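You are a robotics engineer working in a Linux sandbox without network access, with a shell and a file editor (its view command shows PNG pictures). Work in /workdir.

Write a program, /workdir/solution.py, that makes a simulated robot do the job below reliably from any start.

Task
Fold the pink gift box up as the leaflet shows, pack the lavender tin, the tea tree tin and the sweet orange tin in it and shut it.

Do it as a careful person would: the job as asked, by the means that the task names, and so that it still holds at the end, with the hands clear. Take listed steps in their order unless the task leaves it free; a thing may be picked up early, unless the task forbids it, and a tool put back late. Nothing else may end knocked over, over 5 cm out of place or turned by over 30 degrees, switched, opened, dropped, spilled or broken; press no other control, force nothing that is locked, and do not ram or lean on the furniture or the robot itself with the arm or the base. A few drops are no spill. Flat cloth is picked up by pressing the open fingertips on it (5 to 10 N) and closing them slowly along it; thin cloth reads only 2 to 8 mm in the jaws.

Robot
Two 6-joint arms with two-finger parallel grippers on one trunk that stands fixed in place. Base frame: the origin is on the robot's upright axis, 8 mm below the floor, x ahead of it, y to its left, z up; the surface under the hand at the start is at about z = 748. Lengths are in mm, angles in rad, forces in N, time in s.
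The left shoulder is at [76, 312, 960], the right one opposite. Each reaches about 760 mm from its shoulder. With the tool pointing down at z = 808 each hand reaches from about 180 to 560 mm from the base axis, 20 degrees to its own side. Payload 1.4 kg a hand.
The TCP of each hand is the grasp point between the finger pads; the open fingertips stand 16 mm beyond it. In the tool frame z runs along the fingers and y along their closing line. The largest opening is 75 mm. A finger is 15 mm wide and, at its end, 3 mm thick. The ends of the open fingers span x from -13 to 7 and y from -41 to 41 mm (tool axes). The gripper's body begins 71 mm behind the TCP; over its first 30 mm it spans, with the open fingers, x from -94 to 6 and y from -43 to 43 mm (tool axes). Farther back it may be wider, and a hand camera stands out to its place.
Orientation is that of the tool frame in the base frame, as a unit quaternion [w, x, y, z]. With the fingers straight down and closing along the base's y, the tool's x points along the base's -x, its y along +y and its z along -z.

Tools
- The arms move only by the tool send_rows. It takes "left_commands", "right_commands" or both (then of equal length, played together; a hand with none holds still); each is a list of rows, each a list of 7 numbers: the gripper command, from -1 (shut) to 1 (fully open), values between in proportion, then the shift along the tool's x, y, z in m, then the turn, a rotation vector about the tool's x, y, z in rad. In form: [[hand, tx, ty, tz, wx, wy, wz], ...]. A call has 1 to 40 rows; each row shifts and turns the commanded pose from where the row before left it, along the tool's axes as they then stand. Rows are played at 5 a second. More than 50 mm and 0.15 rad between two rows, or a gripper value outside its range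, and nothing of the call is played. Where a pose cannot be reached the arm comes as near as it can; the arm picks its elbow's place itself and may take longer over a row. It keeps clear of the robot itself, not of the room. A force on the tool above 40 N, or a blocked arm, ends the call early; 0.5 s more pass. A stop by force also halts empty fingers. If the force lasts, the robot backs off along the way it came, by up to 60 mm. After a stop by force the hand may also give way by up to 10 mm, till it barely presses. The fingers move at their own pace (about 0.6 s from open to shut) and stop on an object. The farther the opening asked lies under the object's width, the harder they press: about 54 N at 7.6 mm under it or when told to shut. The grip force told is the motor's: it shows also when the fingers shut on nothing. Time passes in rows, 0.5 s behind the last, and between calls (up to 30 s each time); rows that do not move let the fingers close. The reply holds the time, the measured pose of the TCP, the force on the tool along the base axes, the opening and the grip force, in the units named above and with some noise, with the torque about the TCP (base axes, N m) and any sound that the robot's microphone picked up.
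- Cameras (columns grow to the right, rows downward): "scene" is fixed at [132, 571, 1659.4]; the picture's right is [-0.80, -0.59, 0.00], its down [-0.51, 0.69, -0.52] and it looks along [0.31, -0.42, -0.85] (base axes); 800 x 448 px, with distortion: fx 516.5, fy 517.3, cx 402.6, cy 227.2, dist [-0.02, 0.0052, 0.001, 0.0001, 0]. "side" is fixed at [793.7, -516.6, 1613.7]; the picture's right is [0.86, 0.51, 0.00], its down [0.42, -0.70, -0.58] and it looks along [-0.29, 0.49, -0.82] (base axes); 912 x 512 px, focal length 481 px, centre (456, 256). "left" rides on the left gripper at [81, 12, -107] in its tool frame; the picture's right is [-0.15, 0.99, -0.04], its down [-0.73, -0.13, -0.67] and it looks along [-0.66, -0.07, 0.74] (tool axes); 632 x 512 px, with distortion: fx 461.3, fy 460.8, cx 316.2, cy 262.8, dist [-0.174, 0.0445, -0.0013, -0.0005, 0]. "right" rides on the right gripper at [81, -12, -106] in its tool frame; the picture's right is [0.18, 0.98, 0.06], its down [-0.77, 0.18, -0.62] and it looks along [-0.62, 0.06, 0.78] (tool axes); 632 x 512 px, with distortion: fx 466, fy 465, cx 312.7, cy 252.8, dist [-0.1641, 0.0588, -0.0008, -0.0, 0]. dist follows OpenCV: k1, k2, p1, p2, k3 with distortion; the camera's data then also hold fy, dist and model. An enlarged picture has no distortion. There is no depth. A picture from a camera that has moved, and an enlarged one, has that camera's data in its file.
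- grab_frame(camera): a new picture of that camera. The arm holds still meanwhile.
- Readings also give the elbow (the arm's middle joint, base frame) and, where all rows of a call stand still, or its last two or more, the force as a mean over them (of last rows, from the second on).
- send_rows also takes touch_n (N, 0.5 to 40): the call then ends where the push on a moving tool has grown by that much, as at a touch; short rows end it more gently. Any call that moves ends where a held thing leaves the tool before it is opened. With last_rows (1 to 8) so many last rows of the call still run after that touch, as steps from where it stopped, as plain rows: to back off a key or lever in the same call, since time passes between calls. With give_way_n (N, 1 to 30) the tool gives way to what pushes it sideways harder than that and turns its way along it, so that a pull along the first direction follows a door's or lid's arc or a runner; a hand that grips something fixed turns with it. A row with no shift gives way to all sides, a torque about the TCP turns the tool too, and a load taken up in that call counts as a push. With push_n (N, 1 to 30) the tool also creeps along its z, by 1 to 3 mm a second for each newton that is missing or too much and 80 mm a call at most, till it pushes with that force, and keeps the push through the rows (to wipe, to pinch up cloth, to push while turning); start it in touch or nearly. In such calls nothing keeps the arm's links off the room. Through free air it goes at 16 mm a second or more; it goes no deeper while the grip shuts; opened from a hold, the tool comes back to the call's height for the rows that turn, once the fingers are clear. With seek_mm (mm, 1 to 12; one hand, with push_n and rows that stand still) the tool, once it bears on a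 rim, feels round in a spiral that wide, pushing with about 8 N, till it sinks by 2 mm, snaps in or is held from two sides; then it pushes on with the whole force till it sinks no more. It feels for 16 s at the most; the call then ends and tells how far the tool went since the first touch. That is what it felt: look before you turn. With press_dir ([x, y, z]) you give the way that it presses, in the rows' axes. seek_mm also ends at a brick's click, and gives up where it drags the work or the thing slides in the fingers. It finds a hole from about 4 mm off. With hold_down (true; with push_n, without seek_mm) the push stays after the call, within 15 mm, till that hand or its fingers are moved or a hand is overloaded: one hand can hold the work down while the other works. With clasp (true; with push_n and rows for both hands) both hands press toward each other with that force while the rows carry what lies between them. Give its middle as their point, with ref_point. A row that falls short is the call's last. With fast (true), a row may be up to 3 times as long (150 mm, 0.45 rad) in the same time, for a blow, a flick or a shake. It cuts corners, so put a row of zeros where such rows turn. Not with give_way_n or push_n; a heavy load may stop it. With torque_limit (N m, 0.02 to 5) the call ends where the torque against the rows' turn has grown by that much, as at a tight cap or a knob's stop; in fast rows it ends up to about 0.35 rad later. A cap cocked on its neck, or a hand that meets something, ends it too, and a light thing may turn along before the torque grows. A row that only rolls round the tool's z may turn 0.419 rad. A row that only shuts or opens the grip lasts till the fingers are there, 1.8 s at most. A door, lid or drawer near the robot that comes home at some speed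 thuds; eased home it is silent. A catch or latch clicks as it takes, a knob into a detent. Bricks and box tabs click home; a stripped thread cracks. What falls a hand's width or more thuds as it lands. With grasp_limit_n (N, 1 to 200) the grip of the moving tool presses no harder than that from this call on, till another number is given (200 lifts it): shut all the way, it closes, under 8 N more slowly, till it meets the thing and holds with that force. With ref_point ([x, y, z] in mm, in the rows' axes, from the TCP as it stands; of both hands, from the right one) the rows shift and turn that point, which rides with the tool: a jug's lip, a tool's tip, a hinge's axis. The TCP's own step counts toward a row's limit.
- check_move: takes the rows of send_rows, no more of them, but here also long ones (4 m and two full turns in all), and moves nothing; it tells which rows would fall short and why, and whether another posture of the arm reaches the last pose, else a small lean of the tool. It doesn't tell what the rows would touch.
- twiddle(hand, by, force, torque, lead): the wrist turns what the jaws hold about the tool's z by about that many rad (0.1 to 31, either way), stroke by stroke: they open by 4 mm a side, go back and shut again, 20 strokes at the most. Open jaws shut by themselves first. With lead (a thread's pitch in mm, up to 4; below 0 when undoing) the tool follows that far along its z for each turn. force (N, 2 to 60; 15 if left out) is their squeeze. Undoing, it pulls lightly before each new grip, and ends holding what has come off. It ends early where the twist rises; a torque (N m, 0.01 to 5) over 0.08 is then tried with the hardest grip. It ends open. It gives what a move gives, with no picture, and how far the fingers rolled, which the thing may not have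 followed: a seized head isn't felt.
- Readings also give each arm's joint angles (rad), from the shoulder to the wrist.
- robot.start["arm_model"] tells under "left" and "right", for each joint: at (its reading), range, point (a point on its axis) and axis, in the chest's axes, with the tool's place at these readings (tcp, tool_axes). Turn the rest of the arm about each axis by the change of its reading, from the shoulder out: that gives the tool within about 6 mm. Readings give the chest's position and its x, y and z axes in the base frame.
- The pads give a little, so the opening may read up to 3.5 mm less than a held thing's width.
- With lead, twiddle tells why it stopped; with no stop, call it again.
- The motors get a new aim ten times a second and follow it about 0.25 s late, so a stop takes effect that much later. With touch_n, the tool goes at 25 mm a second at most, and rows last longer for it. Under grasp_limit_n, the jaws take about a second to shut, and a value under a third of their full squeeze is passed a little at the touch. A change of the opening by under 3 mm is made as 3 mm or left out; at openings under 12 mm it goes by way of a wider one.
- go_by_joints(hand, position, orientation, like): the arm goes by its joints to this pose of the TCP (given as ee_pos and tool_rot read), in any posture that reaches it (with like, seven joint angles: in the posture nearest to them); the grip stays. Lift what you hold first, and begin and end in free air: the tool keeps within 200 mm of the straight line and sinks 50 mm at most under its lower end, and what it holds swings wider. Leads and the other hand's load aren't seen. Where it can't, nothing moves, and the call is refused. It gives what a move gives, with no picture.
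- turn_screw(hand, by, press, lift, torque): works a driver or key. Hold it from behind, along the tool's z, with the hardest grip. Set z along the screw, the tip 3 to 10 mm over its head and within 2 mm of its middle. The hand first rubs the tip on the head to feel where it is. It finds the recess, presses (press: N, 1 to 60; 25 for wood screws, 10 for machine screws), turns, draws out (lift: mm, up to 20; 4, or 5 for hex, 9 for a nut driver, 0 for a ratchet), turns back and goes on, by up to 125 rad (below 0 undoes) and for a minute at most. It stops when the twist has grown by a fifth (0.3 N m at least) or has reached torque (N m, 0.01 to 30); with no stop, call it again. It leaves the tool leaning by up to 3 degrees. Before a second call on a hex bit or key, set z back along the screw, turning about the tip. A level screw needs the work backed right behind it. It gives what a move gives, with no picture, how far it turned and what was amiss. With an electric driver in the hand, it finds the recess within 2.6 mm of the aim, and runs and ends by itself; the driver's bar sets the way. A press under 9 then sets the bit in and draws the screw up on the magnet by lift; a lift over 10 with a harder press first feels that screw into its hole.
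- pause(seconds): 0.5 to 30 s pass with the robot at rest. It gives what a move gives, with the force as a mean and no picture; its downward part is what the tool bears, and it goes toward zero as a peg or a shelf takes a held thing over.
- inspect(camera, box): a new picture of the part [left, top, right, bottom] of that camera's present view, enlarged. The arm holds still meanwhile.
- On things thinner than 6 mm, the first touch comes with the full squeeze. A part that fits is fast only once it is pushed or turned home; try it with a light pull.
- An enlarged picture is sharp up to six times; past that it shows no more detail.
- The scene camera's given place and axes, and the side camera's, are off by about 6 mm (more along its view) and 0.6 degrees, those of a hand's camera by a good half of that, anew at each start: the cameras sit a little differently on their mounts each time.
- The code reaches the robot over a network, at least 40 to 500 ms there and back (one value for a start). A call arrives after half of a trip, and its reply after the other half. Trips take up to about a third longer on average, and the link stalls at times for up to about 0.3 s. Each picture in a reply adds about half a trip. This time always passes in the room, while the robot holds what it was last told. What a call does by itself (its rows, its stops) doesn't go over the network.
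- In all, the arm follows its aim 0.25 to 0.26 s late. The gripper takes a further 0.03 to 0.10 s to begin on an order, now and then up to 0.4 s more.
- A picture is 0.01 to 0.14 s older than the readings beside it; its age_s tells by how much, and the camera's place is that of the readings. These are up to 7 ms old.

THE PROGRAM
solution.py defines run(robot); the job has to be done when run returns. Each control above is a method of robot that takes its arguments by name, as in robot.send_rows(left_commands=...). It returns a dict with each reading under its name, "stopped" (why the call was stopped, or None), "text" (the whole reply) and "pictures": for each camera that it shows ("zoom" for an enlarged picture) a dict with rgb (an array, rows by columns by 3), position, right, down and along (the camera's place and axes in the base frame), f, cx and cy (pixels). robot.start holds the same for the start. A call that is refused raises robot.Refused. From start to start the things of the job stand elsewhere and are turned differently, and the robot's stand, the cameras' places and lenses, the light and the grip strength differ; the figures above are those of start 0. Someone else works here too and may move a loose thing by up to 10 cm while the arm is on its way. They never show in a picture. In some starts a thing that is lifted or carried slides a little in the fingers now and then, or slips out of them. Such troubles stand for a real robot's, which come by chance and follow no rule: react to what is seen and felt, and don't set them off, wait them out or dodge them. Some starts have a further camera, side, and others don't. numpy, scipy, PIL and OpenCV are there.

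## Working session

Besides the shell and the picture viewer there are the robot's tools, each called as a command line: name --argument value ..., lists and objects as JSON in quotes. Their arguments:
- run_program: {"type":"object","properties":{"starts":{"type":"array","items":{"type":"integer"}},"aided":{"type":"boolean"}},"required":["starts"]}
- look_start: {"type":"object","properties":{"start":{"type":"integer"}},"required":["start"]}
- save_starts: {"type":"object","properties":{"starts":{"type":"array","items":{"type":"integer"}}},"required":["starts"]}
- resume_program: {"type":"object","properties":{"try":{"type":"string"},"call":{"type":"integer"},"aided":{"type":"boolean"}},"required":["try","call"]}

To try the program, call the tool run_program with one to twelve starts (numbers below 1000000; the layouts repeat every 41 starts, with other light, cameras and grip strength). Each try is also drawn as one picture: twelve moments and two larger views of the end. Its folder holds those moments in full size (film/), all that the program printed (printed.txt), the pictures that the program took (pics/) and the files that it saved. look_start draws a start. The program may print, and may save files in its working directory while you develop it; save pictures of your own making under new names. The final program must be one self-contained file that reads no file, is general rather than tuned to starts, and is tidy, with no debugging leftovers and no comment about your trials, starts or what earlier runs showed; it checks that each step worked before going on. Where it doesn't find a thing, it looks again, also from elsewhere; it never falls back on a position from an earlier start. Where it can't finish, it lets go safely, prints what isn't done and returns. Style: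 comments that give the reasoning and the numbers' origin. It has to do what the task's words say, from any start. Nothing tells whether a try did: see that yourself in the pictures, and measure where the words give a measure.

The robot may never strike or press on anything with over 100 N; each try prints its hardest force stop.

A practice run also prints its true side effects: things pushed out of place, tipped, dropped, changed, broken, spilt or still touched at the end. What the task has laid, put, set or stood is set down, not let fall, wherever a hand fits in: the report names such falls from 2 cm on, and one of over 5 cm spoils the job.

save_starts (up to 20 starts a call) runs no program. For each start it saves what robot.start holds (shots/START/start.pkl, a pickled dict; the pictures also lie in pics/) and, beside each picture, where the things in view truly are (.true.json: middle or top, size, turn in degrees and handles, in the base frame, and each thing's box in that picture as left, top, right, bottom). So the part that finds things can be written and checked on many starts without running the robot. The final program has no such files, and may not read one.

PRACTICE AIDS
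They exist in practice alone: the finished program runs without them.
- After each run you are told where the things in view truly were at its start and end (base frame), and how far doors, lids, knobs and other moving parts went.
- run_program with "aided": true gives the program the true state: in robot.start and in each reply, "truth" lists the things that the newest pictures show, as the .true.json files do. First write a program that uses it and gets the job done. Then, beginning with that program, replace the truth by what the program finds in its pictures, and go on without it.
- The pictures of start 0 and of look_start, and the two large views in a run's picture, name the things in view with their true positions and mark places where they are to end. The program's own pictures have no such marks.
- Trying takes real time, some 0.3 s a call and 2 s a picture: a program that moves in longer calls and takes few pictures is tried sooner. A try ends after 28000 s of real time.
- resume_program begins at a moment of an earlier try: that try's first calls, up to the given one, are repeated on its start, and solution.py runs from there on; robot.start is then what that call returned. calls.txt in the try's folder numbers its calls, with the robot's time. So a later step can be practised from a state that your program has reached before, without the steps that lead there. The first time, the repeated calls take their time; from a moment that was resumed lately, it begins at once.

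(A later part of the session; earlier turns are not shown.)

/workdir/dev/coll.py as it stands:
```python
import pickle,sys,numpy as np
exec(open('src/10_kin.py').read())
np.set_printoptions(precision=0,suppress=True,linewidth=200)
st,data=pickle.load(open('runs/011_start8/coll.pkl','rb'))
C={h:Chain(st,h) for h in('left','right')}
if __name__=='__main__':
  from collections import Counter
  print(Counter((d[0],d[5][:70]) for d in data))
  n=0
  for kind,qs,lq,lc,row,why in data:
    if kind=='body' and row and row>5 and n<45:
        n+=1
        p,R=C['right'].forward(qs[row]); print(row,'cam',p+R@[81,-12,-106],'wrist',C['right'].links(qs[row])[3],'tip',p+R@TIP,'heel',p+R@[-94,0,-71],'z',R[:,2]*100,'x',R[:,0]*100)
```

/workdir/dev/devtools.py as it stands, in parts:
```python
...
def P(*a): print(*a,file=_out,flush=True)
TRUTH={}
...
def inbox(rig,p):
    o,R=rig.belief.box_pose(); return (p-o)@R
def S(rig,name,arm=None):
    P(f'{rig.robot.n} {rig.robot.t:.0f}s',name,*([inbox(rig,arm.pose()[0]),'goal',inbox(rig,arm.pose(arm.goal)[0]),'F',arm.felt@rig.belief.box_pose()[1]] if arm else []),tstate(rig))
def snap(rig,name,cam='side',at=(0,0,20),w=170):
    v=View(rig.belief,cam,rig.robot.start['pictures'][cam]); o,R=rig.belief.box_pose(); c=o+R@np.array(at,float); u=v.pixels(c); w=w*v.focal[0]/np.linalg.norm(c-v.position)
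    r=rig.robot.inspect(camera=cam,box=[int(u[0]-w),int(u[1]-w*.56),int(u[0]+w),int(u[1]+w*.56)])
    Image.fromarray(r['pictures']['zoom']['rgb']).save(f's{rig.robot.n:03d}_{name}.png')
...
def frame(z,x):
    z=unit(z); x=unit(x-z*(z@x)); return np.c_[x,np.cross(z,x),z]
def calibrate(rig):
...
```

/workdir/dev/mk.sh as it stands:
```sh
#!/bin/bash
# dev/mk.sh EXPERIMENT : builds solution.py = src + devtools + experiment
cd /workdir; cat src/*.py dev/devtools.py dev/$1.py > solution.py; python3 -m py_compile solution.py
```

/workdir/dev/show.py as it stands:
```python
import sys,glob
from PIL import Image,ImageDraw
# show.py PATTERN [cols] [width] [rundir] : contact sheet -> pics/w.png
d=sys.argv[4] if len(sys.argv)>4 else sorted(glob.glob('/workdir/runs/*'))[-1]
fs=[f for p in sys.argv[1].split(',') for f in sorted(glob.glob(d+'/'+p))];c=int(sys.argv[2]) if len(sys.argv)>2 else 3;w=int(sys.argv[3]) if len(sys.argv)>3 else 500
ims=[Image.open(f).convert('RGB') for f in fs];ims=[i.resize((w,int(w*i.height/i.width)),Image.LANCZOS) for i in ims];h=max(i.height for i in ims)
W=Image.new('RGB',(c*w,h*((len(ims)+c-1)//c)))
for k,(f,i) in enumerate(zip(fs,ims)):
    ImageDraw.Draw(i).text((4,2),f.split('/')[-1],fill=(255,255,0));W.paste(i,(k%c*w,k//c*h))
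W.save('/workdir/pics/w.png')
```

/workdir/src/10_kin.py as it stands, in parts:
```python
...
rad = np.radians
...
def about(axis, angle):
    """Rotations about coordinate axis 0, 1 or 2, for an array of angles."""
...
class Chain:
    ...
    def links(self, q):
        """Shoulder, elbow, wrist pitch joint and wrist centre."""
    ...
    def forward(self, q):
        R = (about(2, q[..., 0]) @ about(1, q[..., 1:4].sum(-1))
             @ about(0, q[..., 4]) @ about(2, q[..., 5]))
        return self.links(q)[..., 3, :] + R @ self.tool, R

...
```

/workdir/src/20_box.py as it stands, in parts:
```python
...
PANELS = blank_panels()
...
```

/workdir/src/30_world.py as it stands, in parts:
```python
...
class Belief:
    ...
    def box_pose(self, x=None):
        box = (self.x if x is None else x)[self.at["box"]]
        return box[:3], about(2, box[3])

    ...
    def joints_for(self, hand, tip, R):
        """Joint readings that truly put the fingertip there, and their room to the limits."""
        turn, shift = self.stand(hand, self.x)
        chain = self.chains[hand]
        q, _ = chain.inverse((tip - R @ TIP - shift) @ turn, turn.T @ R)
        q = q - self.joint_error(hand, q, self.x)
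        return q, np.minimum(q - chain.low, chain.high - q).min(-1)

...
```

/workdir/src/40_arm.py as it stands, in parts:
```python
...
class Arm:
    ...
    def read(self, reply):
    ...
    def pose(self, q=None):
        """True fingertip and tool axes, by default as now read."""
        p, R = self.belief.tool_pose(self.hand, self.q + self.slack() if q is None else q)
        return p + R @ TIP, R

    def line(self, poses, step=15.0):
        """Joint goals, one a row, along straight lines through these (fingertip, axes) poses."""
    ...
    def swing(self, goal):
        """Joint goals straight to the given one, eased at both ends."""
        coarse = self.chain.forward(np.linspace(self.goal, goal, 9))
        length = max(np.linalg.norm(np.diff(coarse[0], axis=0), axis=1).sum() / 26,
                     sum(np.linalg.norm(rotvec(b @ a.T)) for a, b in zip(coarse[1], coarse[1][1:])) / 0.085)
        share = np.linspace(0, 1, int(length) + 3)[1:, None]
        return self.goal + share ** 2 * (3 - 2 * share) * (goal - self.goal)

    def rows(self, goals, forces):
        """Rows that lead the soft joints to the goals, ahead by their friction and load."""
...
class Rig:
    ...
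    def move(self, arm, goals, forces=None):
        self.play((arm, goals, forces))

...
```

```bash
cd /workdir && cat $(ls -d runs/* | tail -1)/log.txt | cut -c1-250
```

```text
right False (266, 383) 0.09 miss [3.6 1.7 1.8] [ -4.1   9.  -10.1  -6.1   1.8   2.7]
right True (159, 313) 0.08 miss [ 2.1 -0.5 -0.3] [ -1.2   8.5 -11.5  10.5   2.5   0.1]
right True (171, 279) 0.07 miss [-1.   2.4 -1.8] [  3.9  14.3 -14.9  15.3  -1.2   7.3]
[ 0.4 -0.1  0.4 -1.4  0.9 -0.4] [-2.5  0.8  3.2 -0.4 -0.4  0. ] [ 0.1 -1.9 -2.3]
left True (271, 400) 0.07 miss [-0.2 -2.7  2.5] [ 2.  -0.2 -8.1  2.1 17.5 -3.3]
left True (252, 396) 0.09 miss [-1.7 -2.  -2.6] [-1.8  7.2 -0.6 -0.7  4.6 -1.4]
left True (215, 348) 0.07 miss [ 1.6  2.7 -3.2] [ 3.4  7.8 -0.   1.5 -2.9  1.4]
[ 0.3 -0.1  0.5 -3.4  1.1  3.1] [-11.2   0.1   2.4   0.4  -0.4   0.1] [-3.4  1.   1.2]
room 0.93
26 46s L above [-20.8 -22.1  60.2] goal [-20.1 -20.   60. ] F [ 1.7 -1.2 -0.1] box[405, -35, 744] 163 t0 
28 47s L [-19.2 -21.9  11.5] goal [-20.1 -20.   12. ] F [ 4.4 -1.   2. ] box[405, -35, 744] 163 t0 
30 48s L [-16.4 -21.9   4.7] goal [-20.1 -20.    6. ] F [ 2.5 -0.2  1.5] box[405, -35, 744] 163 t0 
32 49s L [-16.3 -22.    4.3] goal [-20.1 -20.    3. ] F [ 4.4 -1.3  3.5] box[405, -35, 744] 163 t0 
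34 50s L [-17.8 -21.6   4.4] goal [-20.1 -20.    1. ] F [ 3.6 -0.9  3.3] box[405, -36, 744] 163 t0 
36 52s L press [-17.5 -22.8   2.1] goal [-20.1 -20.    1. ] F [ 3.4 -2.4 12.4] box[405, -36, 744] 163 t0 
[  5.3 -67.6 -24.7  -0.9  75.3 -16.8]
room 1.03
38 56s R above [155.4   2.2  58.2] goal [158.  -0.  60.] F [0.1 1.2 1.7] box[405, -36, 744] 163 t0 
40 58s R [155.7  -1.5  10.4] goal [158.  -0.  10.] F [-1.1 -0.4 -0.3] box[405, -36, 744] 163 t0 
42 59s R [155.7  -1.2   4.4] goal [158.  -0.   4.] F [-0.7  1.2  2.3] box[405, -36, 744] 163 t0 
44 60s R [155.6   0.8   0.7] goal [158.  -0.   1.] F [0.4 1.2 1.6] box[405, -36, 744] 163 t0 
46 61s R press [155.9   1.6  -0.3] goal [158.  -0.   1.] F [0.9 0.3 4.5] box[405, -36, 744] 163 t0 
49 62s R in [144.4   1.   -0.1] goal [149.  -0.   1.] F [2.7 2.1 2.9] box[406, -36, 744] 163 t0 
[ 11.6  -6.7  -4.   22.9 -18.8  15.6]
52 64s a10 [137.2  -3.3  12.6] goal [148.2  -0.    8.4] F [ 0.2  2.9 -0.4] box[406, -36, 744] 163 t0 side+=1
54 65s a20 [135.5  -2.5  19.7] goal [146.1  -0.   16.6] F [-0.4 -0.2 -2. ] box[406, -36, 744] 163 t0 side+=1
57 67s a30 [131.5  -3.7  27.5] goal [142.5  -0.   24.3] F [ 0.1 -0.3 -1.1] box[406, -36, 744] 163 t0 side+=1
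59 69s a40 [125.3  -3.   34.4] goal [137.6  -0.   31.2] F [ 0.7 -0.2 -1. ] box[406, -36, 744] 163 t0 side+=1
61 70s a50 [126.5  -2.4  30.9] goal [126.2  -0.   30.6] F [2.2 4.3 0.5] box[406, -36, 744] 163 t0 side+=1
64 72s a60 [121.2  -0.   33.6] goal [120.5  -0.   34.6] F [ 0.7  0.8 -1.5] box[406, -36, 744] 163 t0 side+=1
66 73s a70 [114.8  -1.4  37.6] goal [114.2  -0.   37.6] F [ 0.3 -0.1 -0.9] box[406, -36, 744] 163 t0 side+=1
68 74s a80 [107.7  -0.7  38.8] goal [107.4  -0.   39.4] F [ 1.   0.8 -0.4] box[406, -36, 744] 163 t0 side+=1
70 75s a90 [101.1  -0.4  39.9] goal [100.5  -0.   40. ] F [1.4 4.1 0.2] box[406, -36, 744] 163 t0 side+=1
72 76s a100 [93.8 -0.1 39.1] goal [93.5 -0.  39.4] F [1.3 2.9 0.6] box[406, -36, 744] 163 t0 side+=1
75 78s a110 [85.8 -4.1 39.4] goal [86.8 -0.  37.6] F [0.7 0.2 1.2] box[406, -36, 744] 163 t0 side+=1
77 79s a120 [80.9 -2.4 35.5] goal [80.5 -0.  34.6] F [1.7 2.8 1.3] box[406, -36, 744] 163 t0 side+=1
79 81s off [148.   -1.3  50.5] goal [150.  -0.  50.] F [-1.3 -2.8 -1.1] box[406, -36, 744] 163 t0 side+=1
80 82s wait box[406, -36, 744] 163 t0 side+=1
81 86s wait box[406, -36, 744] 163 t0 side+=1
82 97s wait box[406, -36, 744] 163 t0 side+=1
83 127s wait box[406, -36, 744] 163 t0 side+=1
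```

```bash
cd /workdir && python3 dev/show.py 's*.png' 2 700
```

```text
(no output)
```

View /workdir/pics/w.png

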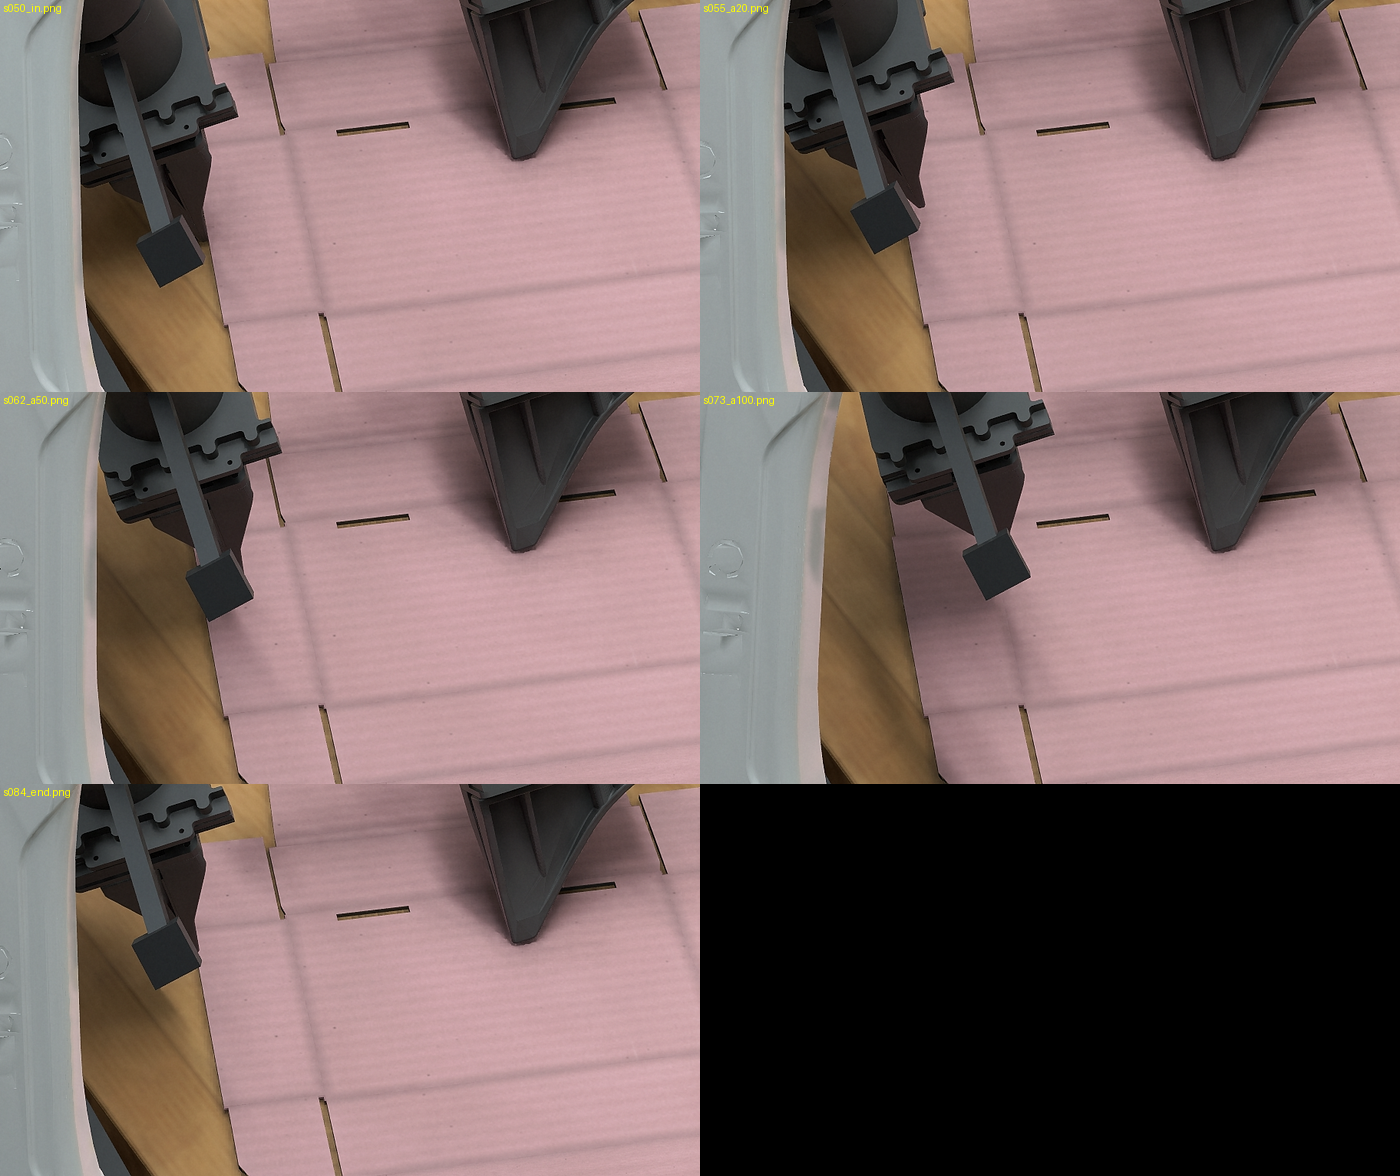

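```bash
cd /workdir && cat > dev/e3.py <<'E'
def experiment(rig):
    calibrate(rig); b=rig.belief; L,R=rig.left,rig.right; o,B=b.box_pose()
    W=lambda p:b.box_pose()[0]+b.box_pose()[1]@np.array(p,float)
    def to(arm,p,Rm):
        q,room=b.joints_for(arm.hand,p,Rm); rig.move(arm,arm.swing(q),0*Z)
    RL=B@frame([-.2,.6,-.8],X)
    to(L,W([0,40,60]),RL)
    for z in (12,1): rig.move(L,L.line([(W([0,40,z]),RL)]))
    rig.move(L,[L.goal]*2,-12*Z); S(rig,'L press',L)
    def trial(name,edge,lean,x,push,down):
        pn=PANELS[name]; u=pn.outward; P('TRIAL',name,lean,x,push,down)
        Rm=B@frame(-Z*np.cos(rad(lean))-u*np.sin(rad(lean)),x)
        try:
            to(R,W(u*(edge+14)+50*Z),Rm)
            rig.move(R,R.line([(W(u*(edge+14)+8*Z),Rm)]))
            rig.move(R,R.line([(W(u*(edge+14)),Rm)],3),-down*Z); S(rig,'down',R)
            rig.move(R,R.line([(W(u*(edge+2)),Rm)],3),-down*Z-B@u*push); rig.move(R,[R.goal]*2); S(rig,'in',R)
            for h in (0,1.5,3,5,8,12):
                rig.move(R,R.line([(W(u*(edge+2)+h*Z),Rm)],1),-B@u*push); S(rig,f'h{h}',R)
                if inbox(rig,R.pose()[0])@u<edge-6: break
            a=TRUTH[name]['now']
            rig.move(R,R.line([(W(u*(edge+20)+20*Z),Rm),(W(u*(edge+14)+60*Z),Rm)]),0*Z); S(rig,'off',R)
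            if a>3:
                rig.move(R,R.line([(W(u*(edge-15)+60*Z),Rm),(W(u*(edge-15)),Rm)])); rig.move(R,[R.goal]*2,-3*Z);  rig.move(R,R.line([(W(u*(edge-15)+60*Z),Rm)]),0*Z); S(rig,'flattened')
        except Failed as e: P(e)
    for lean,push in((0,6),(30,3),(30,6),(60,3),(60,6)): trial('flap',262.7,lean,X,push,3)
    for lean,push in((0,6),(30,6)): trial('flap',262.7,lean,-Y,push,3)
E
dev/mk.sh e3; cat > dev/log.sh <<'E'
#!/bin/bash
cut -c1-${1:-230} $(ls -d /workdir/runs/* | tail -1)/log.txt
E
chmod +x dev/log.sh
```

```text
(no output)
```

run_program --starts '[8]' --aided true

```text
start 8: the program ran to its end; ended at 163 s after 184 calls; force stops 0; side effects: gift box is still touched; picture: runs/013_start8/film.png
truly, at the start (base frame, mm): pink gift box middle [405.0, -35.0, 744.0], turned 163.0 degrees; lavender tin middle [367.0, 343.0, 756.0], turned 120.0 degrees; pink gift box inside top [405.0, -37.0, 745.0], turned 163.0 degrees; tea tree tin middle [438.0, 311.0, 756.0], turned 38.0 degrees; sweet orange tin middle [294.0, 413.0, 756.0], turned -165.0 degrees; pink gift box right side middle [290.0, 0.0, 744.0], turned to 0.0 degrees (shut 90.0, open 0.0); pink gift box right front ear middle [316.0, 84.0, 744.0], turned to -0.0 degrees (shut 90.0, open 0.0); pink gift box right back ear middle [265.0, -81.0, 744.0], turned to 0.0 degrees (shut 90.0, open 0.0); tin tray middle [385.0, 348.0, 748.0], turned -132.0 degrees; pink gift box front wall middle [431.0, 47.0, 744.0], turned to -0.0 degrees (shut 90.0, open 0.0); pink gift box wall top middle [439.0, 73.0, 744.0], turned to -0.0 degrees (shut 90.0, open 0.0); pink gift box back wall middle [380.0, -117.0, 744.0], turned to -0.0 degrees (shut 90.0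, open 0.0); pink gift box inner wall middle [447.0, 98.0, 744.0], turned to -0.0 degrees (shut 90.0, open 0.0); pink gift box right lid wing middle [251.0, -164.0, 744.0], turned to 0.0 degrees (shut 90.0, open 0.0); pink gift box lid middle [356.0, -194.0, 744.0], turned to -0.0 degrees (shut 90.0, open 0.0); pink gift box left side middle [520.0, -71.0, 744.0], turned to 0.0 degrees (shut 90.0, open 0.0)
truly, at the end (base frame, mm): pink gift box middle [406.0, -35.0, 744.0], turned 163.0 degrees; lavender tin middle [367.0, 343.0, 756.0], turned 120.0 degrees; pink gift box inside top [406.0, -37.0, 745.0], turned 163.0 degrees; tea tree tin middle [438.0, 311.0, 756.0], turned 38.0 degrees; sweet orange tin middle [294.0, 413.0, 756.0], turned -165.0 degrees; pink gift box back wall middle [381.0, -117.0, 744.0], turned to 0.0 degrees (shut 90.0, open 0.0); pink gift box lid flap middle [335.0, -267.0, 744.0], turned to -0.0 degrees (shut 90.0, open 0.0); pink gift box front wall middle [431.0, 47.0, 744.0], turned to 0.0 degrees (shut 90.0, open 0.0); pink gift box right side middle [291.0, 1.0, 744.0], turned to 0.0 degrees (shut 90.0, open 0.0); pink gift box left side middle [521.0, -71.0, 744.0], turned to 0.0 degrees (shut 90.0, open 0.0); pink gift box right back ear middle [266.0, -81.0, 744.0], turned to 0.0 degrees (shut 90.0, open 0.0); pink gift box left back ear middle [496.0, -152.0, 744.0], turned to 0.0 degrees (shut 90.0, open 0.0); pink gift box lid middle [357.0, -194.0, 744.0], turned to -0.0 degrees (shut 90.0, open 0.0); pink gift box wall top middle [440.0, 73.0, 744.0], turned to -0.0 degrees (shut 90.0, open 0.0); pink gift box right front ear middle [317.0, 84.0, 744.0], turned to 0.0 degrees (shut 90.0, open 0.0); pink gift box inner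 wall middle [447.0, 99.0, 744.0], turned to 0.0 degrees (shut 90.0, open 0.0)
truly, parts that move: pink gift box right side turns from 90 (shut) to 0 (open) degrees: 0 at the start, 0 to 0 on the way, 0 at the end; pink gift box right front ear turns from 90 (shut) to 0 (open) degrees: -0 at the start, -0 to -0 on the way, 0 at the end; pink gift box right back ear turns from 90 (shut) to 0 (open) degrees: 0 at the start, 0 to 0 on the way, 0 at the end; pink gift box front wall turns from 90 (shut) to 0 (open) degrees: -0 at the start, -0 to -0 on the way, 0 at the end; pink gift box wall top turns from 90 (shut) to 0 (open) degrees: -0 at the start, -0 to -0 on the way, -0 at the end; pink gift box back wall turns from 90 (shut) to 0 (open) degrees: -0 at the start, -0 to 1.6 on the way, 0 at the end; pink gift box inner wall turns from 90 (shut) to 0 (open) degrees: -0 at the start, -0 to -0 on the way, 0 at the end; pink gift box right lid wing turns from 90 (shut) to 0 (open) degrees: 0 at the start, 0 to 0 on the way, 0 at the end
```

```bash
cd /workdir && dev/log.sh | tail -n +9
```

```text
32 50s L press [ 0.1 37.1  1.7] goal [-0.1 40.   1. ] F [ 1.4 -2.4 14.9] box[405, -36, 744] 163 t0 
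TRIAL flap 0 [1. 0. 0.] 6 3
38 56s down [  1.9 275.4   0.8] goal [ -0.  276.7  -0. ] F [ 0.1 -0.3  7.7] box[405, -36, 744] 163 t0 
42 58s in [  0.5 262.7   1.1] goal [ -0.  264.7  -0. ] F [1.9 6.9 4. ] box[406, -36, 744] 163 t0 
44 59s h0 [  0.4 262.7   1.3] goal [ -0.  264.7  -0. ] F [1.9 6.3 2. ] box[406, -36, 744] 163 t0 
46 60s h1.5 [  0.3 262.8   1.7] goal [ -0.  264.7   1.5] F [-1.3  5.9 -1. ] box[406, -36, 744] 163 t0 
48 61s h3 [  0.2 262.6   4.8] goal [ -0.  264.7   3. ] F [-1.2  5.9 -1.2] box[406, -36, 744] 163 t0 lid=1
50 63s h5 [  0.1 262.4   6.6] goal [ -0.  264.7   5. ] F [-1.7  6.7 -1.1] box[406, -35, 744] 163 t0 lid=1
52 64s h8 [  0.1 262.3   9.2] goal [ -0.  264.7   8. ] F [-1.   7.1 -2.6] box[406, -35, 744] 163 t0 back=1 lid=2
54 66s h12 [  0.1 261.9  12.9] goal [ -0.  264.7  12. ] F [ 0.1  6.  -1.6] box[406, -35, 744] 163 t0 back=2 lid=2
56 68s off [ -1.5 275.2  61.8] goal [ -0.  276.7  60. ] F [ 0.5  1.  -2.1] box[406, -35, 744] 163 t0 
TRIAL flap 30 [1. 0. 0.] 3 3
62 73s down [  0.6 275.7   2.4] goal [ -0.  276.7  -0. ] F [0.8 1.1 7.5] box[406, -35, 744] 163 t0 
66 76s in [ -1.8 267.3   2.9] goal [ -0.  264.7  -0. ] F [-1.3  7.2  4.7] box[406, -36, 744] 163 t0 
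68 77s h0 [ -0.9 263.6   3.3] goal [ -0.  264.7  -0. ] F [-1.1  4.3  0.9] box[406, -36, 744] 163 t0 
70 78s h1.5 [  1.5 263.3   3.5] goal [ -0.  264.7   1.5] F [-1.   4.5 -2. ] box[406, -36, 744] 163 t0 
72 79s h3 [  1.2 262.9   4.8] goal [ -0.  264.7   3. ] F [-1.6  2.8 -0.9] box[406, -36, 744] 163 t0 
74 80s h5 [  2.5 255.3   8.5] goal [ -0.  264.7   5. ] F [-1.6  0.7 -1.6] box[406, -36, 744] 163 t0 
76 82s off [ -0.6 274.7  61.6] goal [ -0.  276.7  60. ] F [-0.1  0.6 -1.4] box[406, -36, 744] 163 t0 
TRIAL flap 30 [1. 0. 0.] 6 3
82 86s down [  0.4 276.4   2.6] goal [ -0.  276.7  -0. ] F [1.2 1.4 8.1] box[406, -36, 744] 163 t0 
86 89s in [  0.8 263.    3. ] goal [ -0.  264.7  -0. ] F [-0.7  8.   4.3] box[406, -35, 744] 163 t0 
88 90s h0 [  1.  262.6   3.4] goal [ -0.  264.7  -0. ] F [-1.   9.5  0. ] box[406, -35, 744] 163 t0 
90 91s h1.5 [  1.9 262.3   4.1] goal [ -0.  264.7   1.5] F [-0.4  7.5 -1.2] box[406, -35, 744] 163 t0 
92 92s h3 [  2.2 261.9   5.2] goal [ -0.  264.7   3. ] F [-0.4  6.7  1. ] box[406, -35, 744] 163 t0 
94 93s h5 [  5.8 245.6  13.7] goal [ -0.  264.7   5. ] F [ 0.1  0.8 -2.3] box[406, -35, 744] 163 t0 
96 95s off [ -0.7 273.   63.7] goal [ -0.  276.7  60. ] F [ 1.4  1.7 -2. ] box[406, -35, 744] 163 t0 
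TRIAL flap 60 [1. 0. 0.] 3 3
102 100s down [ -2.7 275.1   3.8] goal [ -0.  276.7  -0. ] F [2.4 0.  6.2] box[406, -35, 744] 163 t0 
106 103s in [ -3.6 266.6   4.4] goal [ -0.  264.7  -0. ] F [-0.7  5.5  3.2] box[406, -36, 744] 163 t0 
108 104s h0 [ -2.8 263.7   4.9] goal [ -0.  264.7  -0. ] F [1.1 1.7 0.7] box[406, -35, 744] 163 t0 
110 105s h1.5 [ -2.8 263.6   4.9] goal [ -0.  264.7   1.5] F [-0.4  3.3 -0.2] box[406, -35, 744] 163 t0 
112 106s h3 [ -2.9 263.7   5.1] goal [ -0.  264.7   3. ] F [-1.   3.5 -2.8] box[406, -35, 744] 163 t0 
114 108s h5 [ -2.1 263.    7.1] goal [ -0.  264.7   5. ] F [-1.2  2.5 -1.9] box[406, -35, 744] 163 t0 
116 109s h8 [  3.6 258.2  12.6] goal [ -0.  264.7   8. ] F [-1.3  1.9 -2.2] box[406, -35, 744] 163 t0 
118 111s h12 [  2.7 257.2  16.7] goal [ -0.  264.7  12. ] F [-0.6  2.2 -1.8] box[406, -35, 744] 163 t0 
120 113s off [  1.7 275.1  62.5] goal [ -0.  276.7  60. ] F [-0.7  1.2 -3.5] box[406, -36, 744] 163 t0 
TRIAL flap 60 [1. 0. 0.] 6 3
126 117s down [ -5.3 277.1   3.9] goal [ -0.  276.7  -0. ] F [0.2 1.  5.8] box[406, -36, 744] 163 t0 
130 120s in [ -3.  263.2   4.5] goal [ -0.  264.7  -0. ] F [-1.7  7.5  1.2] box[406, -35, 744] 163 t0 
132 121s h0 [ -3.2 263.1   5.1] goal [ -0.  264.7  -0. ] F [-1.7  9.2 -1.4] box[406, -35, 744] 163 t0 
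134 122s h1.5 [ -1.9 262.8   5.2] goal [ -0.  264.7   1.5] F [-0.6  7.1 -1.4] box[406, -35, 744] 163 t0 
136 124s h3 [ -1.9 262.8   5.7] goal [ -0.  264.7   3. ] F [-1.3  5.2 -0.7] box[406, -35, 744] 163 t0 
138 125s h5 [ -1.8 262.8   7.2] goal [ -0.  264.7   5. ] F [ 0.6  7.9 -1.9] box[406, -35, 744] 163 t0 lid=1
140 126s h8 [ -1.6 262.5  10.5] goal [ -0.  264.7   8. ] F [-1.5  8.3 -0.6] box[406, -35, 744] 163 t0 back=1 lid=1
142 128s h12 [ -1.7 262.4  13.5] goal [ -0.  264.7  12. ] F [-1.   6.2 -1.3] box[406, -35, 744] 163 t0 back=1 lid=2
144 130s off [ -0.1 274.7  60.7] goal [ -0.  276.7  60. ] F [-0.7  1.7 -2.6] box[406, -35, 744] 163 t0 
TRIAL flap 0 [-0. -1. -0.] 6 3
150 138s down [  3.2 277.5   0.8] goal [ -0.  276.7  -0. ] F [0.7 1.7 9. ] box[406, -35, 744] 163 t0 
154 141s in [  2.9 265.9   1.4] goal [ -0.  264.7  -0. ] F [2.8 8.2 7.9] box[406, -35, 744] 163 t0 
156 142s h0 [  2.8 265.6   1.6] goal [ -0.  264.7  -0. ] F [0.7 8.8 4.5] box[406, -35, 744] 163 t0 
158 144s h1.5 [  2.4 265.6   1.9] goal [ -0.  264.7   1.5] F [-0.9  7.3 -1.6] box[406, -35, 744] 163 t0 
160 145s h3 [  2.5 265.5   4. ] goal [ -0.  264.7   3. ] F [-1.2  6.2 -2.5] box[406, -35, 744] 163 t0 
162 146s h5 [  2.4 265.5   5.4] goal [ -0.  264.7   5. ] F [-0.4  6.6 -1.7] box[406, -35, 744] 163 t0 lid=1
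164 148s h8 [  2.4 265.    8.4] goal [ -0.  264.7   8. ] F [ 0.3  6.1 -2.1] box[406, -35, 744] 163 t0 back=1 lid=1
166 149s h12 [ -2.4 242.8  18.1] goal [ -0.  264.7  12. ] F [ 0.3  0.1 -1.8] box[406, -35, 744] 163 t0 
168 151s off [ -1.4 275.4  63. ] goal [ -0.  276.7  60. ] F [ 0.2  0.6 -1.2] box[406, -35, 744] 163 t0 
TRIAL flap 30 [-0. -1. -0.] 6 3
174 156s down [  0.2 273.9   5.8] goal [ -0.  276.7  -0. ] F [0.2 1.6 7.9] box[406, -35, 744] 163 t0 
178 159s in [  5.6 258.8   7. ] goal [ -0.  264.7  -0. ] F [0.5 8.5 5.3] box[406, -35, 744] 163 t0 
180 160s h0 [  5.7 258.7   7.5] goal [ -0.  264.7  -0. ] F [-0.1  7.9  1.8] box[406, -35, 744] 163 t0 
182 161s h1.5 [  6.  256.3   8.6] goal [ -0.  264.7   1.5] F [-0.   5.8  1.1] box[406, -35, 744] 163 t0 
184 163s off [ -1.3 275.4  62.9] goal [ -0.  276.7  60. ] F [ 0.6  0.8 -2.2] box[406, -35, 744] 163 t0 
```

```bash
cd /workdir && cat > dev/e3.py <<'E'
def experiment(rig):
    calibrate(rig); b=rig.belief; L,R=rig.left,rig.right; o,B=b.box_pose()
    W=lambda p:b.box_pose()[0]+b.box_pose()[1]@np.array(p,float)
    def to(arm,p,Rm):
        q,room=b.joints_for(arm.hand,p,Rm); rig.move(arm,arm.swing(q),0*Z)
    RL=B@frame([-.2,.6,-.8],X)
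    to(L,W([-20,0,60]),RL)
    for z in (12,1): rig.move(L,L.line([(W([-20,0,z]),RL)]))
    rig.move(L,[L.goal]*2,-15*Z); S(rig,'L press',L)
    def trial(name,edge,lean,x,push,down,tops):
        pn=PANELS[name]; u=pn.outward; P('TRIAL',name,lean,x,push,down); piv=pn.pivot@u; r=edge-piv
        Rm=B@frame(-Z*np.cos(rad(lean))-u*np.sin(rad(lean)),x)
        try:
            to(R,W(u*(edge+14)+50*Z),Rm)
            rig.move(R,R.line([(W(u*(edge+14)+8*Z),Rm)]))
            rig.move(R,R.line([(W(u*(edge+14)),Rm)],3),-down*Z); S(rig,'down',R)
            rig.move(R,R.line([(W(u*(edge+2)),Rm)],3),-down*Z-B@u*push); rig.move(R,[R.goal]*2); S(rig,'in',R)
            p0=inbox(rig,R.pose()[0])
            for a in (0,2,4,7,10,15,20,25,30,35,40):
                d=u*np.cos(rad(a))+Z*np.sin(rad(a))
                rig.move(R,R.line([(W(p0+r*(d-u)),Rm)],1),-B@d*push); S(rig,f'a{a}',R)
                if TRUTH[name]['now']<a-8: break
            if TRUTH[name]['now']>20:
              for top in tops:
                a0=TRUTH[name]['now']
                for a in np.linspace(a0-15,top,6):
                    d=u*np.cos(rad(a))+Z*np.sin(rad(a)); n=u*np.sin(rad(a))-Z*np.cos(rad(a))
                    if a==a0-15: rig.move(R,R.line([(W(u*(piv+60)+60*Z),Rm)]),0*Z)
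                    rig.move(R,R.line([(W(u*piv+38*d+4*n),Rm)],8),0*Z)
                S(rig,f'top{top}',R)
                rig.move(R,R.line([(W(u*(piv+20)+45*Z),Rm),(W(u*(piv+60)+60*Z),Rm)]),0*Z); S(rig,'off',R)
                for t in(2,20): rig.robot.pause(seconds=t); S(rig,'wait')
                snap(rig,'f',at=(80,0,20))
              return True
            rig.move(R,R.line([(W(u*(edge+20)+20*Z),Rm),(W(u*(edge+14)+60*Z),Rm)]),0*Z); S(rig,'off',R)
        except Failed as e: P(e)
    for lean,push in((0,6),(0,10),(15,10)):
        if trial('side+',145,lean,Y,push,3,(60,90,110,130,150)): break
E
dev/mk.sh e3
```

```text
(no output)
```

run_program --starts '[8]' --aided true

```text
start 8: the program ran to its end; ended at 51 s after 35 calls; force stops 0; side effects: gift box is still touched; picture: runs/014_start8/film.png
truly, at the start (base frame, mm): pink gift box middle [405.0, -35.0, 744.0], turned 163.0 degrees; lavender tin middle [367.0, 343.0, 756.0], turned 120.0 degrees; pink gift box inside top [405.0, -37.0, 745.0], turned 163.0 degrees; tea tree tin middle [438.0, 311.0, 756.0], turned 38.0 degrees; sweet orange tin middle [294.0, 413.0, 756.0], turned -165.0 degrees; pink gift box right side middle [290.0, 0.0, 744.0], turned to 0.0 degrees (shut 90.0, open 0.0); pink gift box right front ear middle [316.0, 84.0, 744.0], turned to -0.0 degrees (shut 90.0, open 0.0); pink gift box right back ear middle [265.0, -81.0, 744.0], turned to 0.0 degrees (shut 90.0, open 0.0); tin tray middle [385.0, 348.0, 748.0], turned -132.0 degrees; pink gift box front wall middle [431.0, 47.0, 744.0], turned to -0.0 degrees (shut 90.0, open 0.0); pink gift box wall top middle [439.0, 73.0, 744.0], turned to -0.0 degrees (shut 90.0, open 0.0); pink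 gift box back wall middle [380.0, -117.0, 744.0], turned to -0.0 degrees (shut 90.0, open 0.0); pink gift box inner wall middle [447.0, 98.0, 744.0], turned to -0.0 degrees (shut 90.0, open 0.0); pink gift box right lid wing middle [251.0, -164.0, 744.0], turned to 0.0 degrees (shut 90.0, open 0.0); pink gift box lid middle [356.0, -194.0, 744.0], turned to -0.0 degrees (shut 90.0, open 0.0); pink gift box left side middle [520.0, -71.0, 744.0], turned to 0.0 degrees (shut 90.0, open 0.0)
truly, at the end (base frame, mm): pink gift box middle [405.0, -36.0, 744.0], turned 163.0 degrees; pink gift box inside top [405.0, -37.0, 745.0], turned 163.0 degrees; tea tree tin middle [438.0, 311.0, 756.0], turned 38.0 degrees; sweet orange tin middle [294.0, 413.0, 756.0], turned -165.0 degrees; pink gift box front wall middle [431.0, 46.0, 744.0], turned to 0.0 degrees (shut 90.0, open 0.0); pink gift box back wall middle [380.0, -118.0, 744.0], turned to 0.0 degrees (shut 90.0, open 0.0); pink gift box wall top middle [439.0, 72.0, 744.0], turned to -0.0 degrees (shut 90.0, open 0.0); pink gift box left side middle [521.0, -71.0, 744.0], turned to 0.0 degrees (shut 90.0, open 0.0); pink gift box left front ear middle [546.0, 12.0, 744.0], turned to 0.0 degrees (shut 90.0, open 0.0); pink gift box inner wall middle [447.0, 98.0, 744.0], turned to -0.0 degrees (shut 90.0, open 0.0); pink gift box right side middle [290.0, 0.0, 744.0], turned to 0.0 degrees (shut 90.0, open 0.0); pink gift box left back ear middle [495.0, -153.0, 744.0], turned to 0.0 degrees (shut 90.0, open 0.0); pink gift box right front ear middle [316.0, 84.0, 744.0], turned to 0.0 degrees (shut 90.0, open 0.0); pink gift box right back ear middle [265.0, -81.0, 744.0], turned to 0.0 degrees (shut 90.0, open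 0.0); pink gift box lid middle [356.0, -194.0, 744.0], turned to -0.0 degrees (shut 90.0, open 0.0); pink gift box left lid wing middle [460.0, -230.0, 744.0], turned to 0.0 degrees (shut 90.0, open 0.0)
truly, parts that move: pink gift box right side turns from 90 (shut) to 0 (open) degrees: 0 at the start, 0 to 0 on the way, 0 at the end; pink gift box right front ear turns from 90 (shut) to 0 (open) degrees: -0 at the start, -0 to -0 on the way, 0 at the end; pink gift box right back ear turns from 90 (shut) to 0 (open) degrees: 0 at the start, 0 to 0 on the way, 0 at the end; pink gift box front wall turns from 90 (shut) to 0 (open) degrees: -0 at the start, -0 to -0 on the way, 0 at the end; pink gift box wall top turns from 90 (shut) to 0 (open) degrees: -0 at the start, -0 to -0 on the way, -0 at the end; pink gift box back wall turns from 90 (shut) to 0 (open) degrees: -0 at the start, -0 to -0 on the way, 0 at the end; pink gift box inner wall turns from 90 (shut) to 0 (open) degrees: -0 at the start, -0 to -0 on the way, -0 at the end; pink gift box right lid wing turns from 90 (shut) to 0 (open) degrees: 0 at the start, 0 to 0 on the way, 0 at the end
```

```bash
cd /workdir && dev/log.sh | tail -n +9
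```

```text
32 50s L press [-19.8  -3.6   1.1] goal [-20.1   0.    1. ] F [ 2.9 -1.7 17.6] box[405, -36, 744] 163 t0 
TRIAL side+ 0 [0. 1. 0.] 6 3
right hand would fall short: row 15, 16, 17, 18, 19, 20 (row 15: the arm would meet the other arm; short by 8.0 mm and 0.017 rad; no clear posture reaches the last pose from here; it does with the tool turned by [-0.087, -0.244, 0
TRIAL side+ 0 [0. 1. 0.] 10 3
right hand would fall short: row 15, 16, 17, 18, 19, 20 (row 15: the arm would meet the other arm; short by 8.0 mm and 0.017 rad; no clear posture reaches the last pose from here; it does with the tool turned by [-0.087, -0.244, 0
TRIAL side+ 15 [0. 1. 0.] 10 3
right hand would fall short: row 15, 16, 17, 18, 19, 20 (row 15: the arm would meet the other arm; short by 15.0 mm and 0.035 rad; another posture of the arm reaches the last pose)
```

```bash
cd /workdir
cat > dev/coll2.py <<'E'
exec(open('dev/coll.py').read().split("if __name__")[0])
from scipy.optimize import least_squares
c=C['left']; print(c.base,c.shoulder,c.upper,c.fore,c.wrist,c.tool,c.crank,np.degrees(c.low),np.degrees(c.high))
B=np.array([[0,0,5,8],[-5,0,-15,14],[-15,0,-45,25],[-60,0,-60,25],[-15,20,-85,25],[-15,-20,-85,25],[-72,20,-85,25],[-72,-20,-85,25],[-44,0,-120,32],[-44,0,-166,35],[81,0,-107,22],[40,0,-112,12]],float)
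def balls(h,q):
    p,R=C[h].forward(q); b=B[:,:3].copy(); b[-2:,1]=[12,6] if h=='left' else [-12,-6]
    l=C[h].links(q); f=np.array([0,.15,.3,.5,.75,1])[:,None]
    return np.concatenate([p[...,None,:]+np.einsum('...ij,nj->...ni',R,b),l[...,2:3,:]*(1-f)+l[...,1:2,:]*f],axis=-2)
r0=np.r_[B[:,3],[35,30,30,35,35,45]]
D=[];rows=[];BD=[]
for kind,qs,lq,lc,row,why in data:
    if kind=='arm' and 'body' not in why and (row is None or row>5):
        D.append(np.linalg.norm(balls('right',qs)[:,:,None]-balls('left',lq)[None,None],axis=-1)); rows.append(row)
    if kind=='body' and (row is None or row>5): BD.append((balls('right',qs),row))
def gaps(x):
    r=x[:-3]
    for d,row in zip(D,rows): yield (d-r[:,None]-r).min((1,2)),row
    for b,row in BD:
        yield (np.hypot(np.maximum(b[...,0]-x[-3],0),np.maximum(np.maximum(b[...,2]-x[-2],x[-1]-b[...,2]),0))-r).min(1),row
def res(x):
    out=[]
    for g,row in gaps(x):
        out+=[min(g[5:row].min(),0),max(g[row],0) if row else 0]
    return np.r_[out,.3*(x[:-3]-r0)]
s=least_squares(res,np.r_[r0,150,830,780],loss='soft_l1',f_scale=4); print(s.x); r=res(s.x)[:-len(r0)].reshape(-1,2).sum(1)
print(np.percentile(r[:len(D)],[0,2,10,50,90,98,100]),np.percentile(r[len(D):],[0,2,10,50,90,98,100]))
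rr=s.x[:-3]
for d,row,e in zip(D,rows,r):
    if abs(e)>12: g=(d-rr[:,None]-rr)[row or -1]; print(int(e),np.unravel_index(g.argmin(),g.shape),end='; ')
E
python3 dev/coll2.py | sed 's/np.int64//g'
```

```text
[ 60. 300. 960.] 20.020239758804088 264.02960061326456 252.25784427842873 74.07077616472274 [ 44.  -0. 166.] -0.24033140629668281 [-173.  -88.   25.  -88.  -88. -118.] [148. 118. 175.  88.  88. 118.]
[  1.   3.  14.   8.  17.   5.  12.   2.  22.  68.   9.   5.  28.  23.  30.  34.  35.  45. 175. 855. 780.]
[-30. -24. -12.   0.  28.  42.  48.] [-40. -15.  -4.   0.   4.  10.  23.]
41 ((10), (9)); 31 ((10), (9)); 39 ((4), (9)); -24 ((9), (9)); 38 ((4), (9)); 38 ((10), (9)); 30 ((0), (9)); -17 ((2), (4)); 27 ((10), (9)); -16 ((10), (9)); 18 ((9), (9)); 43 ((6), (9)); 21 ((6), (9)); 14 ((9), (9)); 21 ((6), (9)); -13 ((4), (10)); -14 ((9), (9)); 35 ((4), (9)); -23 ((9), (9)); 24 ((10), (9)); 28 ((10), (9)); 26 ((10), (9)); -20 ((9), (9)); -29 ((9), (9)); 22 ((6), (9)); -20 ((10), (9)); 27 ((10), (9)); 35 ((6), (9)); 33 ((10), (9)); 12 ((4), (9)); 22 ((6), (9)); 17 ((4), (9)); -22 ((10), (9)); 18 ((3), (9)); -17 ((9), (9)); -12 ((10), (9)); 16 ((10), (9)); -28 ((10), (9)); 16 ((9), (9)); -17 ((10), (9)); 13 ((9), (9)); 29 ((10), (9)); 16 ((9), (9)); 29 ((10), (9)); 24 ((10), (9)); 47 ((3), (9)); 33 ((10), (9)); 23 ((7), (9)); -24 ((9), (9)); 45 ((9), (9)); -15 ((9), (10)); 31 ((0), (6)); 35 ((4), (9)); 25 ((10), (9)); -28 ((9), (10)); 32 ((10), (9)); -13 ((9), (10)); 42 ((6), (9)); 13 ((10), (9)); 17 ((10), (9)); 43 ((6), (9)); -18 ((10), (9)); 28 ((10), (9)); 18 ((0), (2)); -17 ((10), (9)); -18 ((6), (6)); -13 ((4), (6)); 
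```

```bash
cd /workdir && cat > dev/coll2.py <<'E'
exec(open('dev/coll.py').read().split("if __name__")[0])
from scipy.optimize import least_squares
B=np.array([[0,0,5,8],[-5,0,-15,14],[-15,0,-45,25],[-60,0,-60,25],[-15,20,-85,25],[-15,-20,-85,25],[-72,20,-85,25],[-72,-20,-85,25],[-44,0,-120,32],[-44,0,-166,35],[81,0,-107,22],[40,0,-112,12],
 [-50,0,0,35],[-50,0,-50,35],[0,0,-74,35]],float)
F=np.array([.15,.3,.5,.75,1])[:,None]
def kin(h,q):
    p,R=C[h].forward(q); return h,p,R,C[h].links(q),about(2,q[...,0])@about(1,q[...,1:4].sum(-1))
def balls(k,b):
    h,p,R,l,M=k; b=b[:,:3].copy(); b[10,1]+=12 if h=='left' else -12
    return np.concatenate([p[...,None,:]+np.einsum('...ij,nj->...ni',R,b[:12]),l[...,3:,:]+np.einsum('...ij,nj->...ni',M,b[12:]),l[...,2:3,:]*(1-F)+l[...,1:2,:]*F],axis=-2)
A=[d for d in data if d[0]=='arm' and 'body' not in d[5] and (d[4] is None or d[4]>5)]; Bd=[d for d in data if d[0]=='body' and (d[4] is None or d[4]>5)]
def pick(d): r=d[4] or 39; return d[1][[max(5,r-8),max(5,r-4),r-1,min(r,38)]]
ka=kin('right',np.array([pick(d) for d in A])); kl=kin('left',np.array([d[2] for d in A])); kb=kin('right',np.array([pick(d) for d in Bd]))
hit=np.array([d[4] is not None for d in A+Bd]); x0=np.r_[B.ravel(),30,30,35,35,45,160,840,780]
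def res(x):
    b=x[:B.size].reshape(-1,4); r=np.r_[b[:,3],x[B.size:-3]]
    g=(np.linalg.norm(balls(ka,b)[:,:,:,None]-balls(kl,b)[:,None,None],axis=-1)-r[:,None]-r).min((2,3)); p=balls(kb,b)
    g=np.r_[g,(np.hypot(np.maximum(p[...,0]-x[-3],0),np.maximum(np.maximum(p[...,2]-x[-2],x[-1]-p[...,2]),0))-r).min(2)]
    return np.r_[np.minimum(g[:,:3].min(1),0)+np.maximum(g[:,3],0)*hit,.15*(x-x0)]
best=None
for sg in(1,-1):
    x0[48]=x0[52]=50*sg
    s=least_squares(res,x0,loss='soft_l1',f_scale=4,max_nfev=60); r=res(s.x)[:len(hit)]
    print(s.cost,s.x[:B.size].reshape(-1,4).round().tolist(),s.x[B.size:]); print(np.percentile(r[:len(A)],[0,2,10,50,90,98,100]),np.percentile(r[len(A):],[0,2,10,50,90,98,100]))
E
python3 dev/coll2.py
```

```text
3635.5652855476555 [[5.0, 2.0, 10.0, 12.0], [-2.0, -9.0, -16.0, 3.0], [-20.0, 25.0, -24.0, 7.0], [-55.0, 1.0, -52.0, -5.0], [9.0, 48.0, -70.0, 8.0], [-7.0, -44.0, -59.0, 15.0], [-87.0, 40.0, -71.0, 13.0], [-94.0, -39.0, -79.0, 14.0], [-34.0, -16.0, -127.0, 10.0], [-60.0, 21.0, -176.0, 49.0], [114.0, 10.0, -102.0, 5.0], [26.0, 3.0, -127.0, 6.0], [47.0, -13.0, -3.0, 16.0], [68.0, -14.0, -57.0, 21.0], [1.0, -13.0, -71.0, 23.0]] [ 28.  30.  35.  35.  45. 156. 848. 780.]
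[-29. -17.  -7.   0.  11.  19.  30.] [-17.  -8.  -5.   0.   5.  12.  15.]
737.065322790545 [[-13.0, 38.0, 1.0, 0.0], [9.0, -3.0, -11.0, 6.0], [2.0, 12.0, -42.0, 6.0], [-58.0, 3.0, -62.0, 3.0], [-4.0, 33.0, -69.0, 8.0], [-12.0, -42.0, -75.0, 8.0], [-85.0, 35.0, -74.0, 8.0], [-101.0, -21.0, -70.0, 3.0], [-40.0, 8.0, -143.0, 26.0], [-43.0, -4.0, -169.0, 35.0], [90.0, 6.0, -116.0, 10.0], [46.0, 0.0, -114.0, 3.0], [-64.0, -2.0, -1.0, 37.0], [-45.0, 7.0, -41.0, 22.0], [-2.0, 0.0, -72.0, 48.0]] [ 37.  24.  26.  35.  45. 162. 858. 777.]
[-10.  -6.  -3.   0.   3.   7.  12.] [-5. -3. -2.  0.  1.  5. 10.]
```

```bash
cd /workdir
sed -i 's/W(\[-20,0,/W([-40,-20,/g; s/Rm=B@frame(-Z\*np.cos(rad(lean))-u\*np.sin(rad(lean)),x)/Rm=B@frame(-Z*np.cos(rad(lean))-u*np.sin(rad(lean))-.03*Y,x)/; s/frame(\[-.2,.6,-.8\],X)/frame([0,.7,-.7],X)/' dev/e3.py; dev/mk.sh e3
```

```text
(no output)
```

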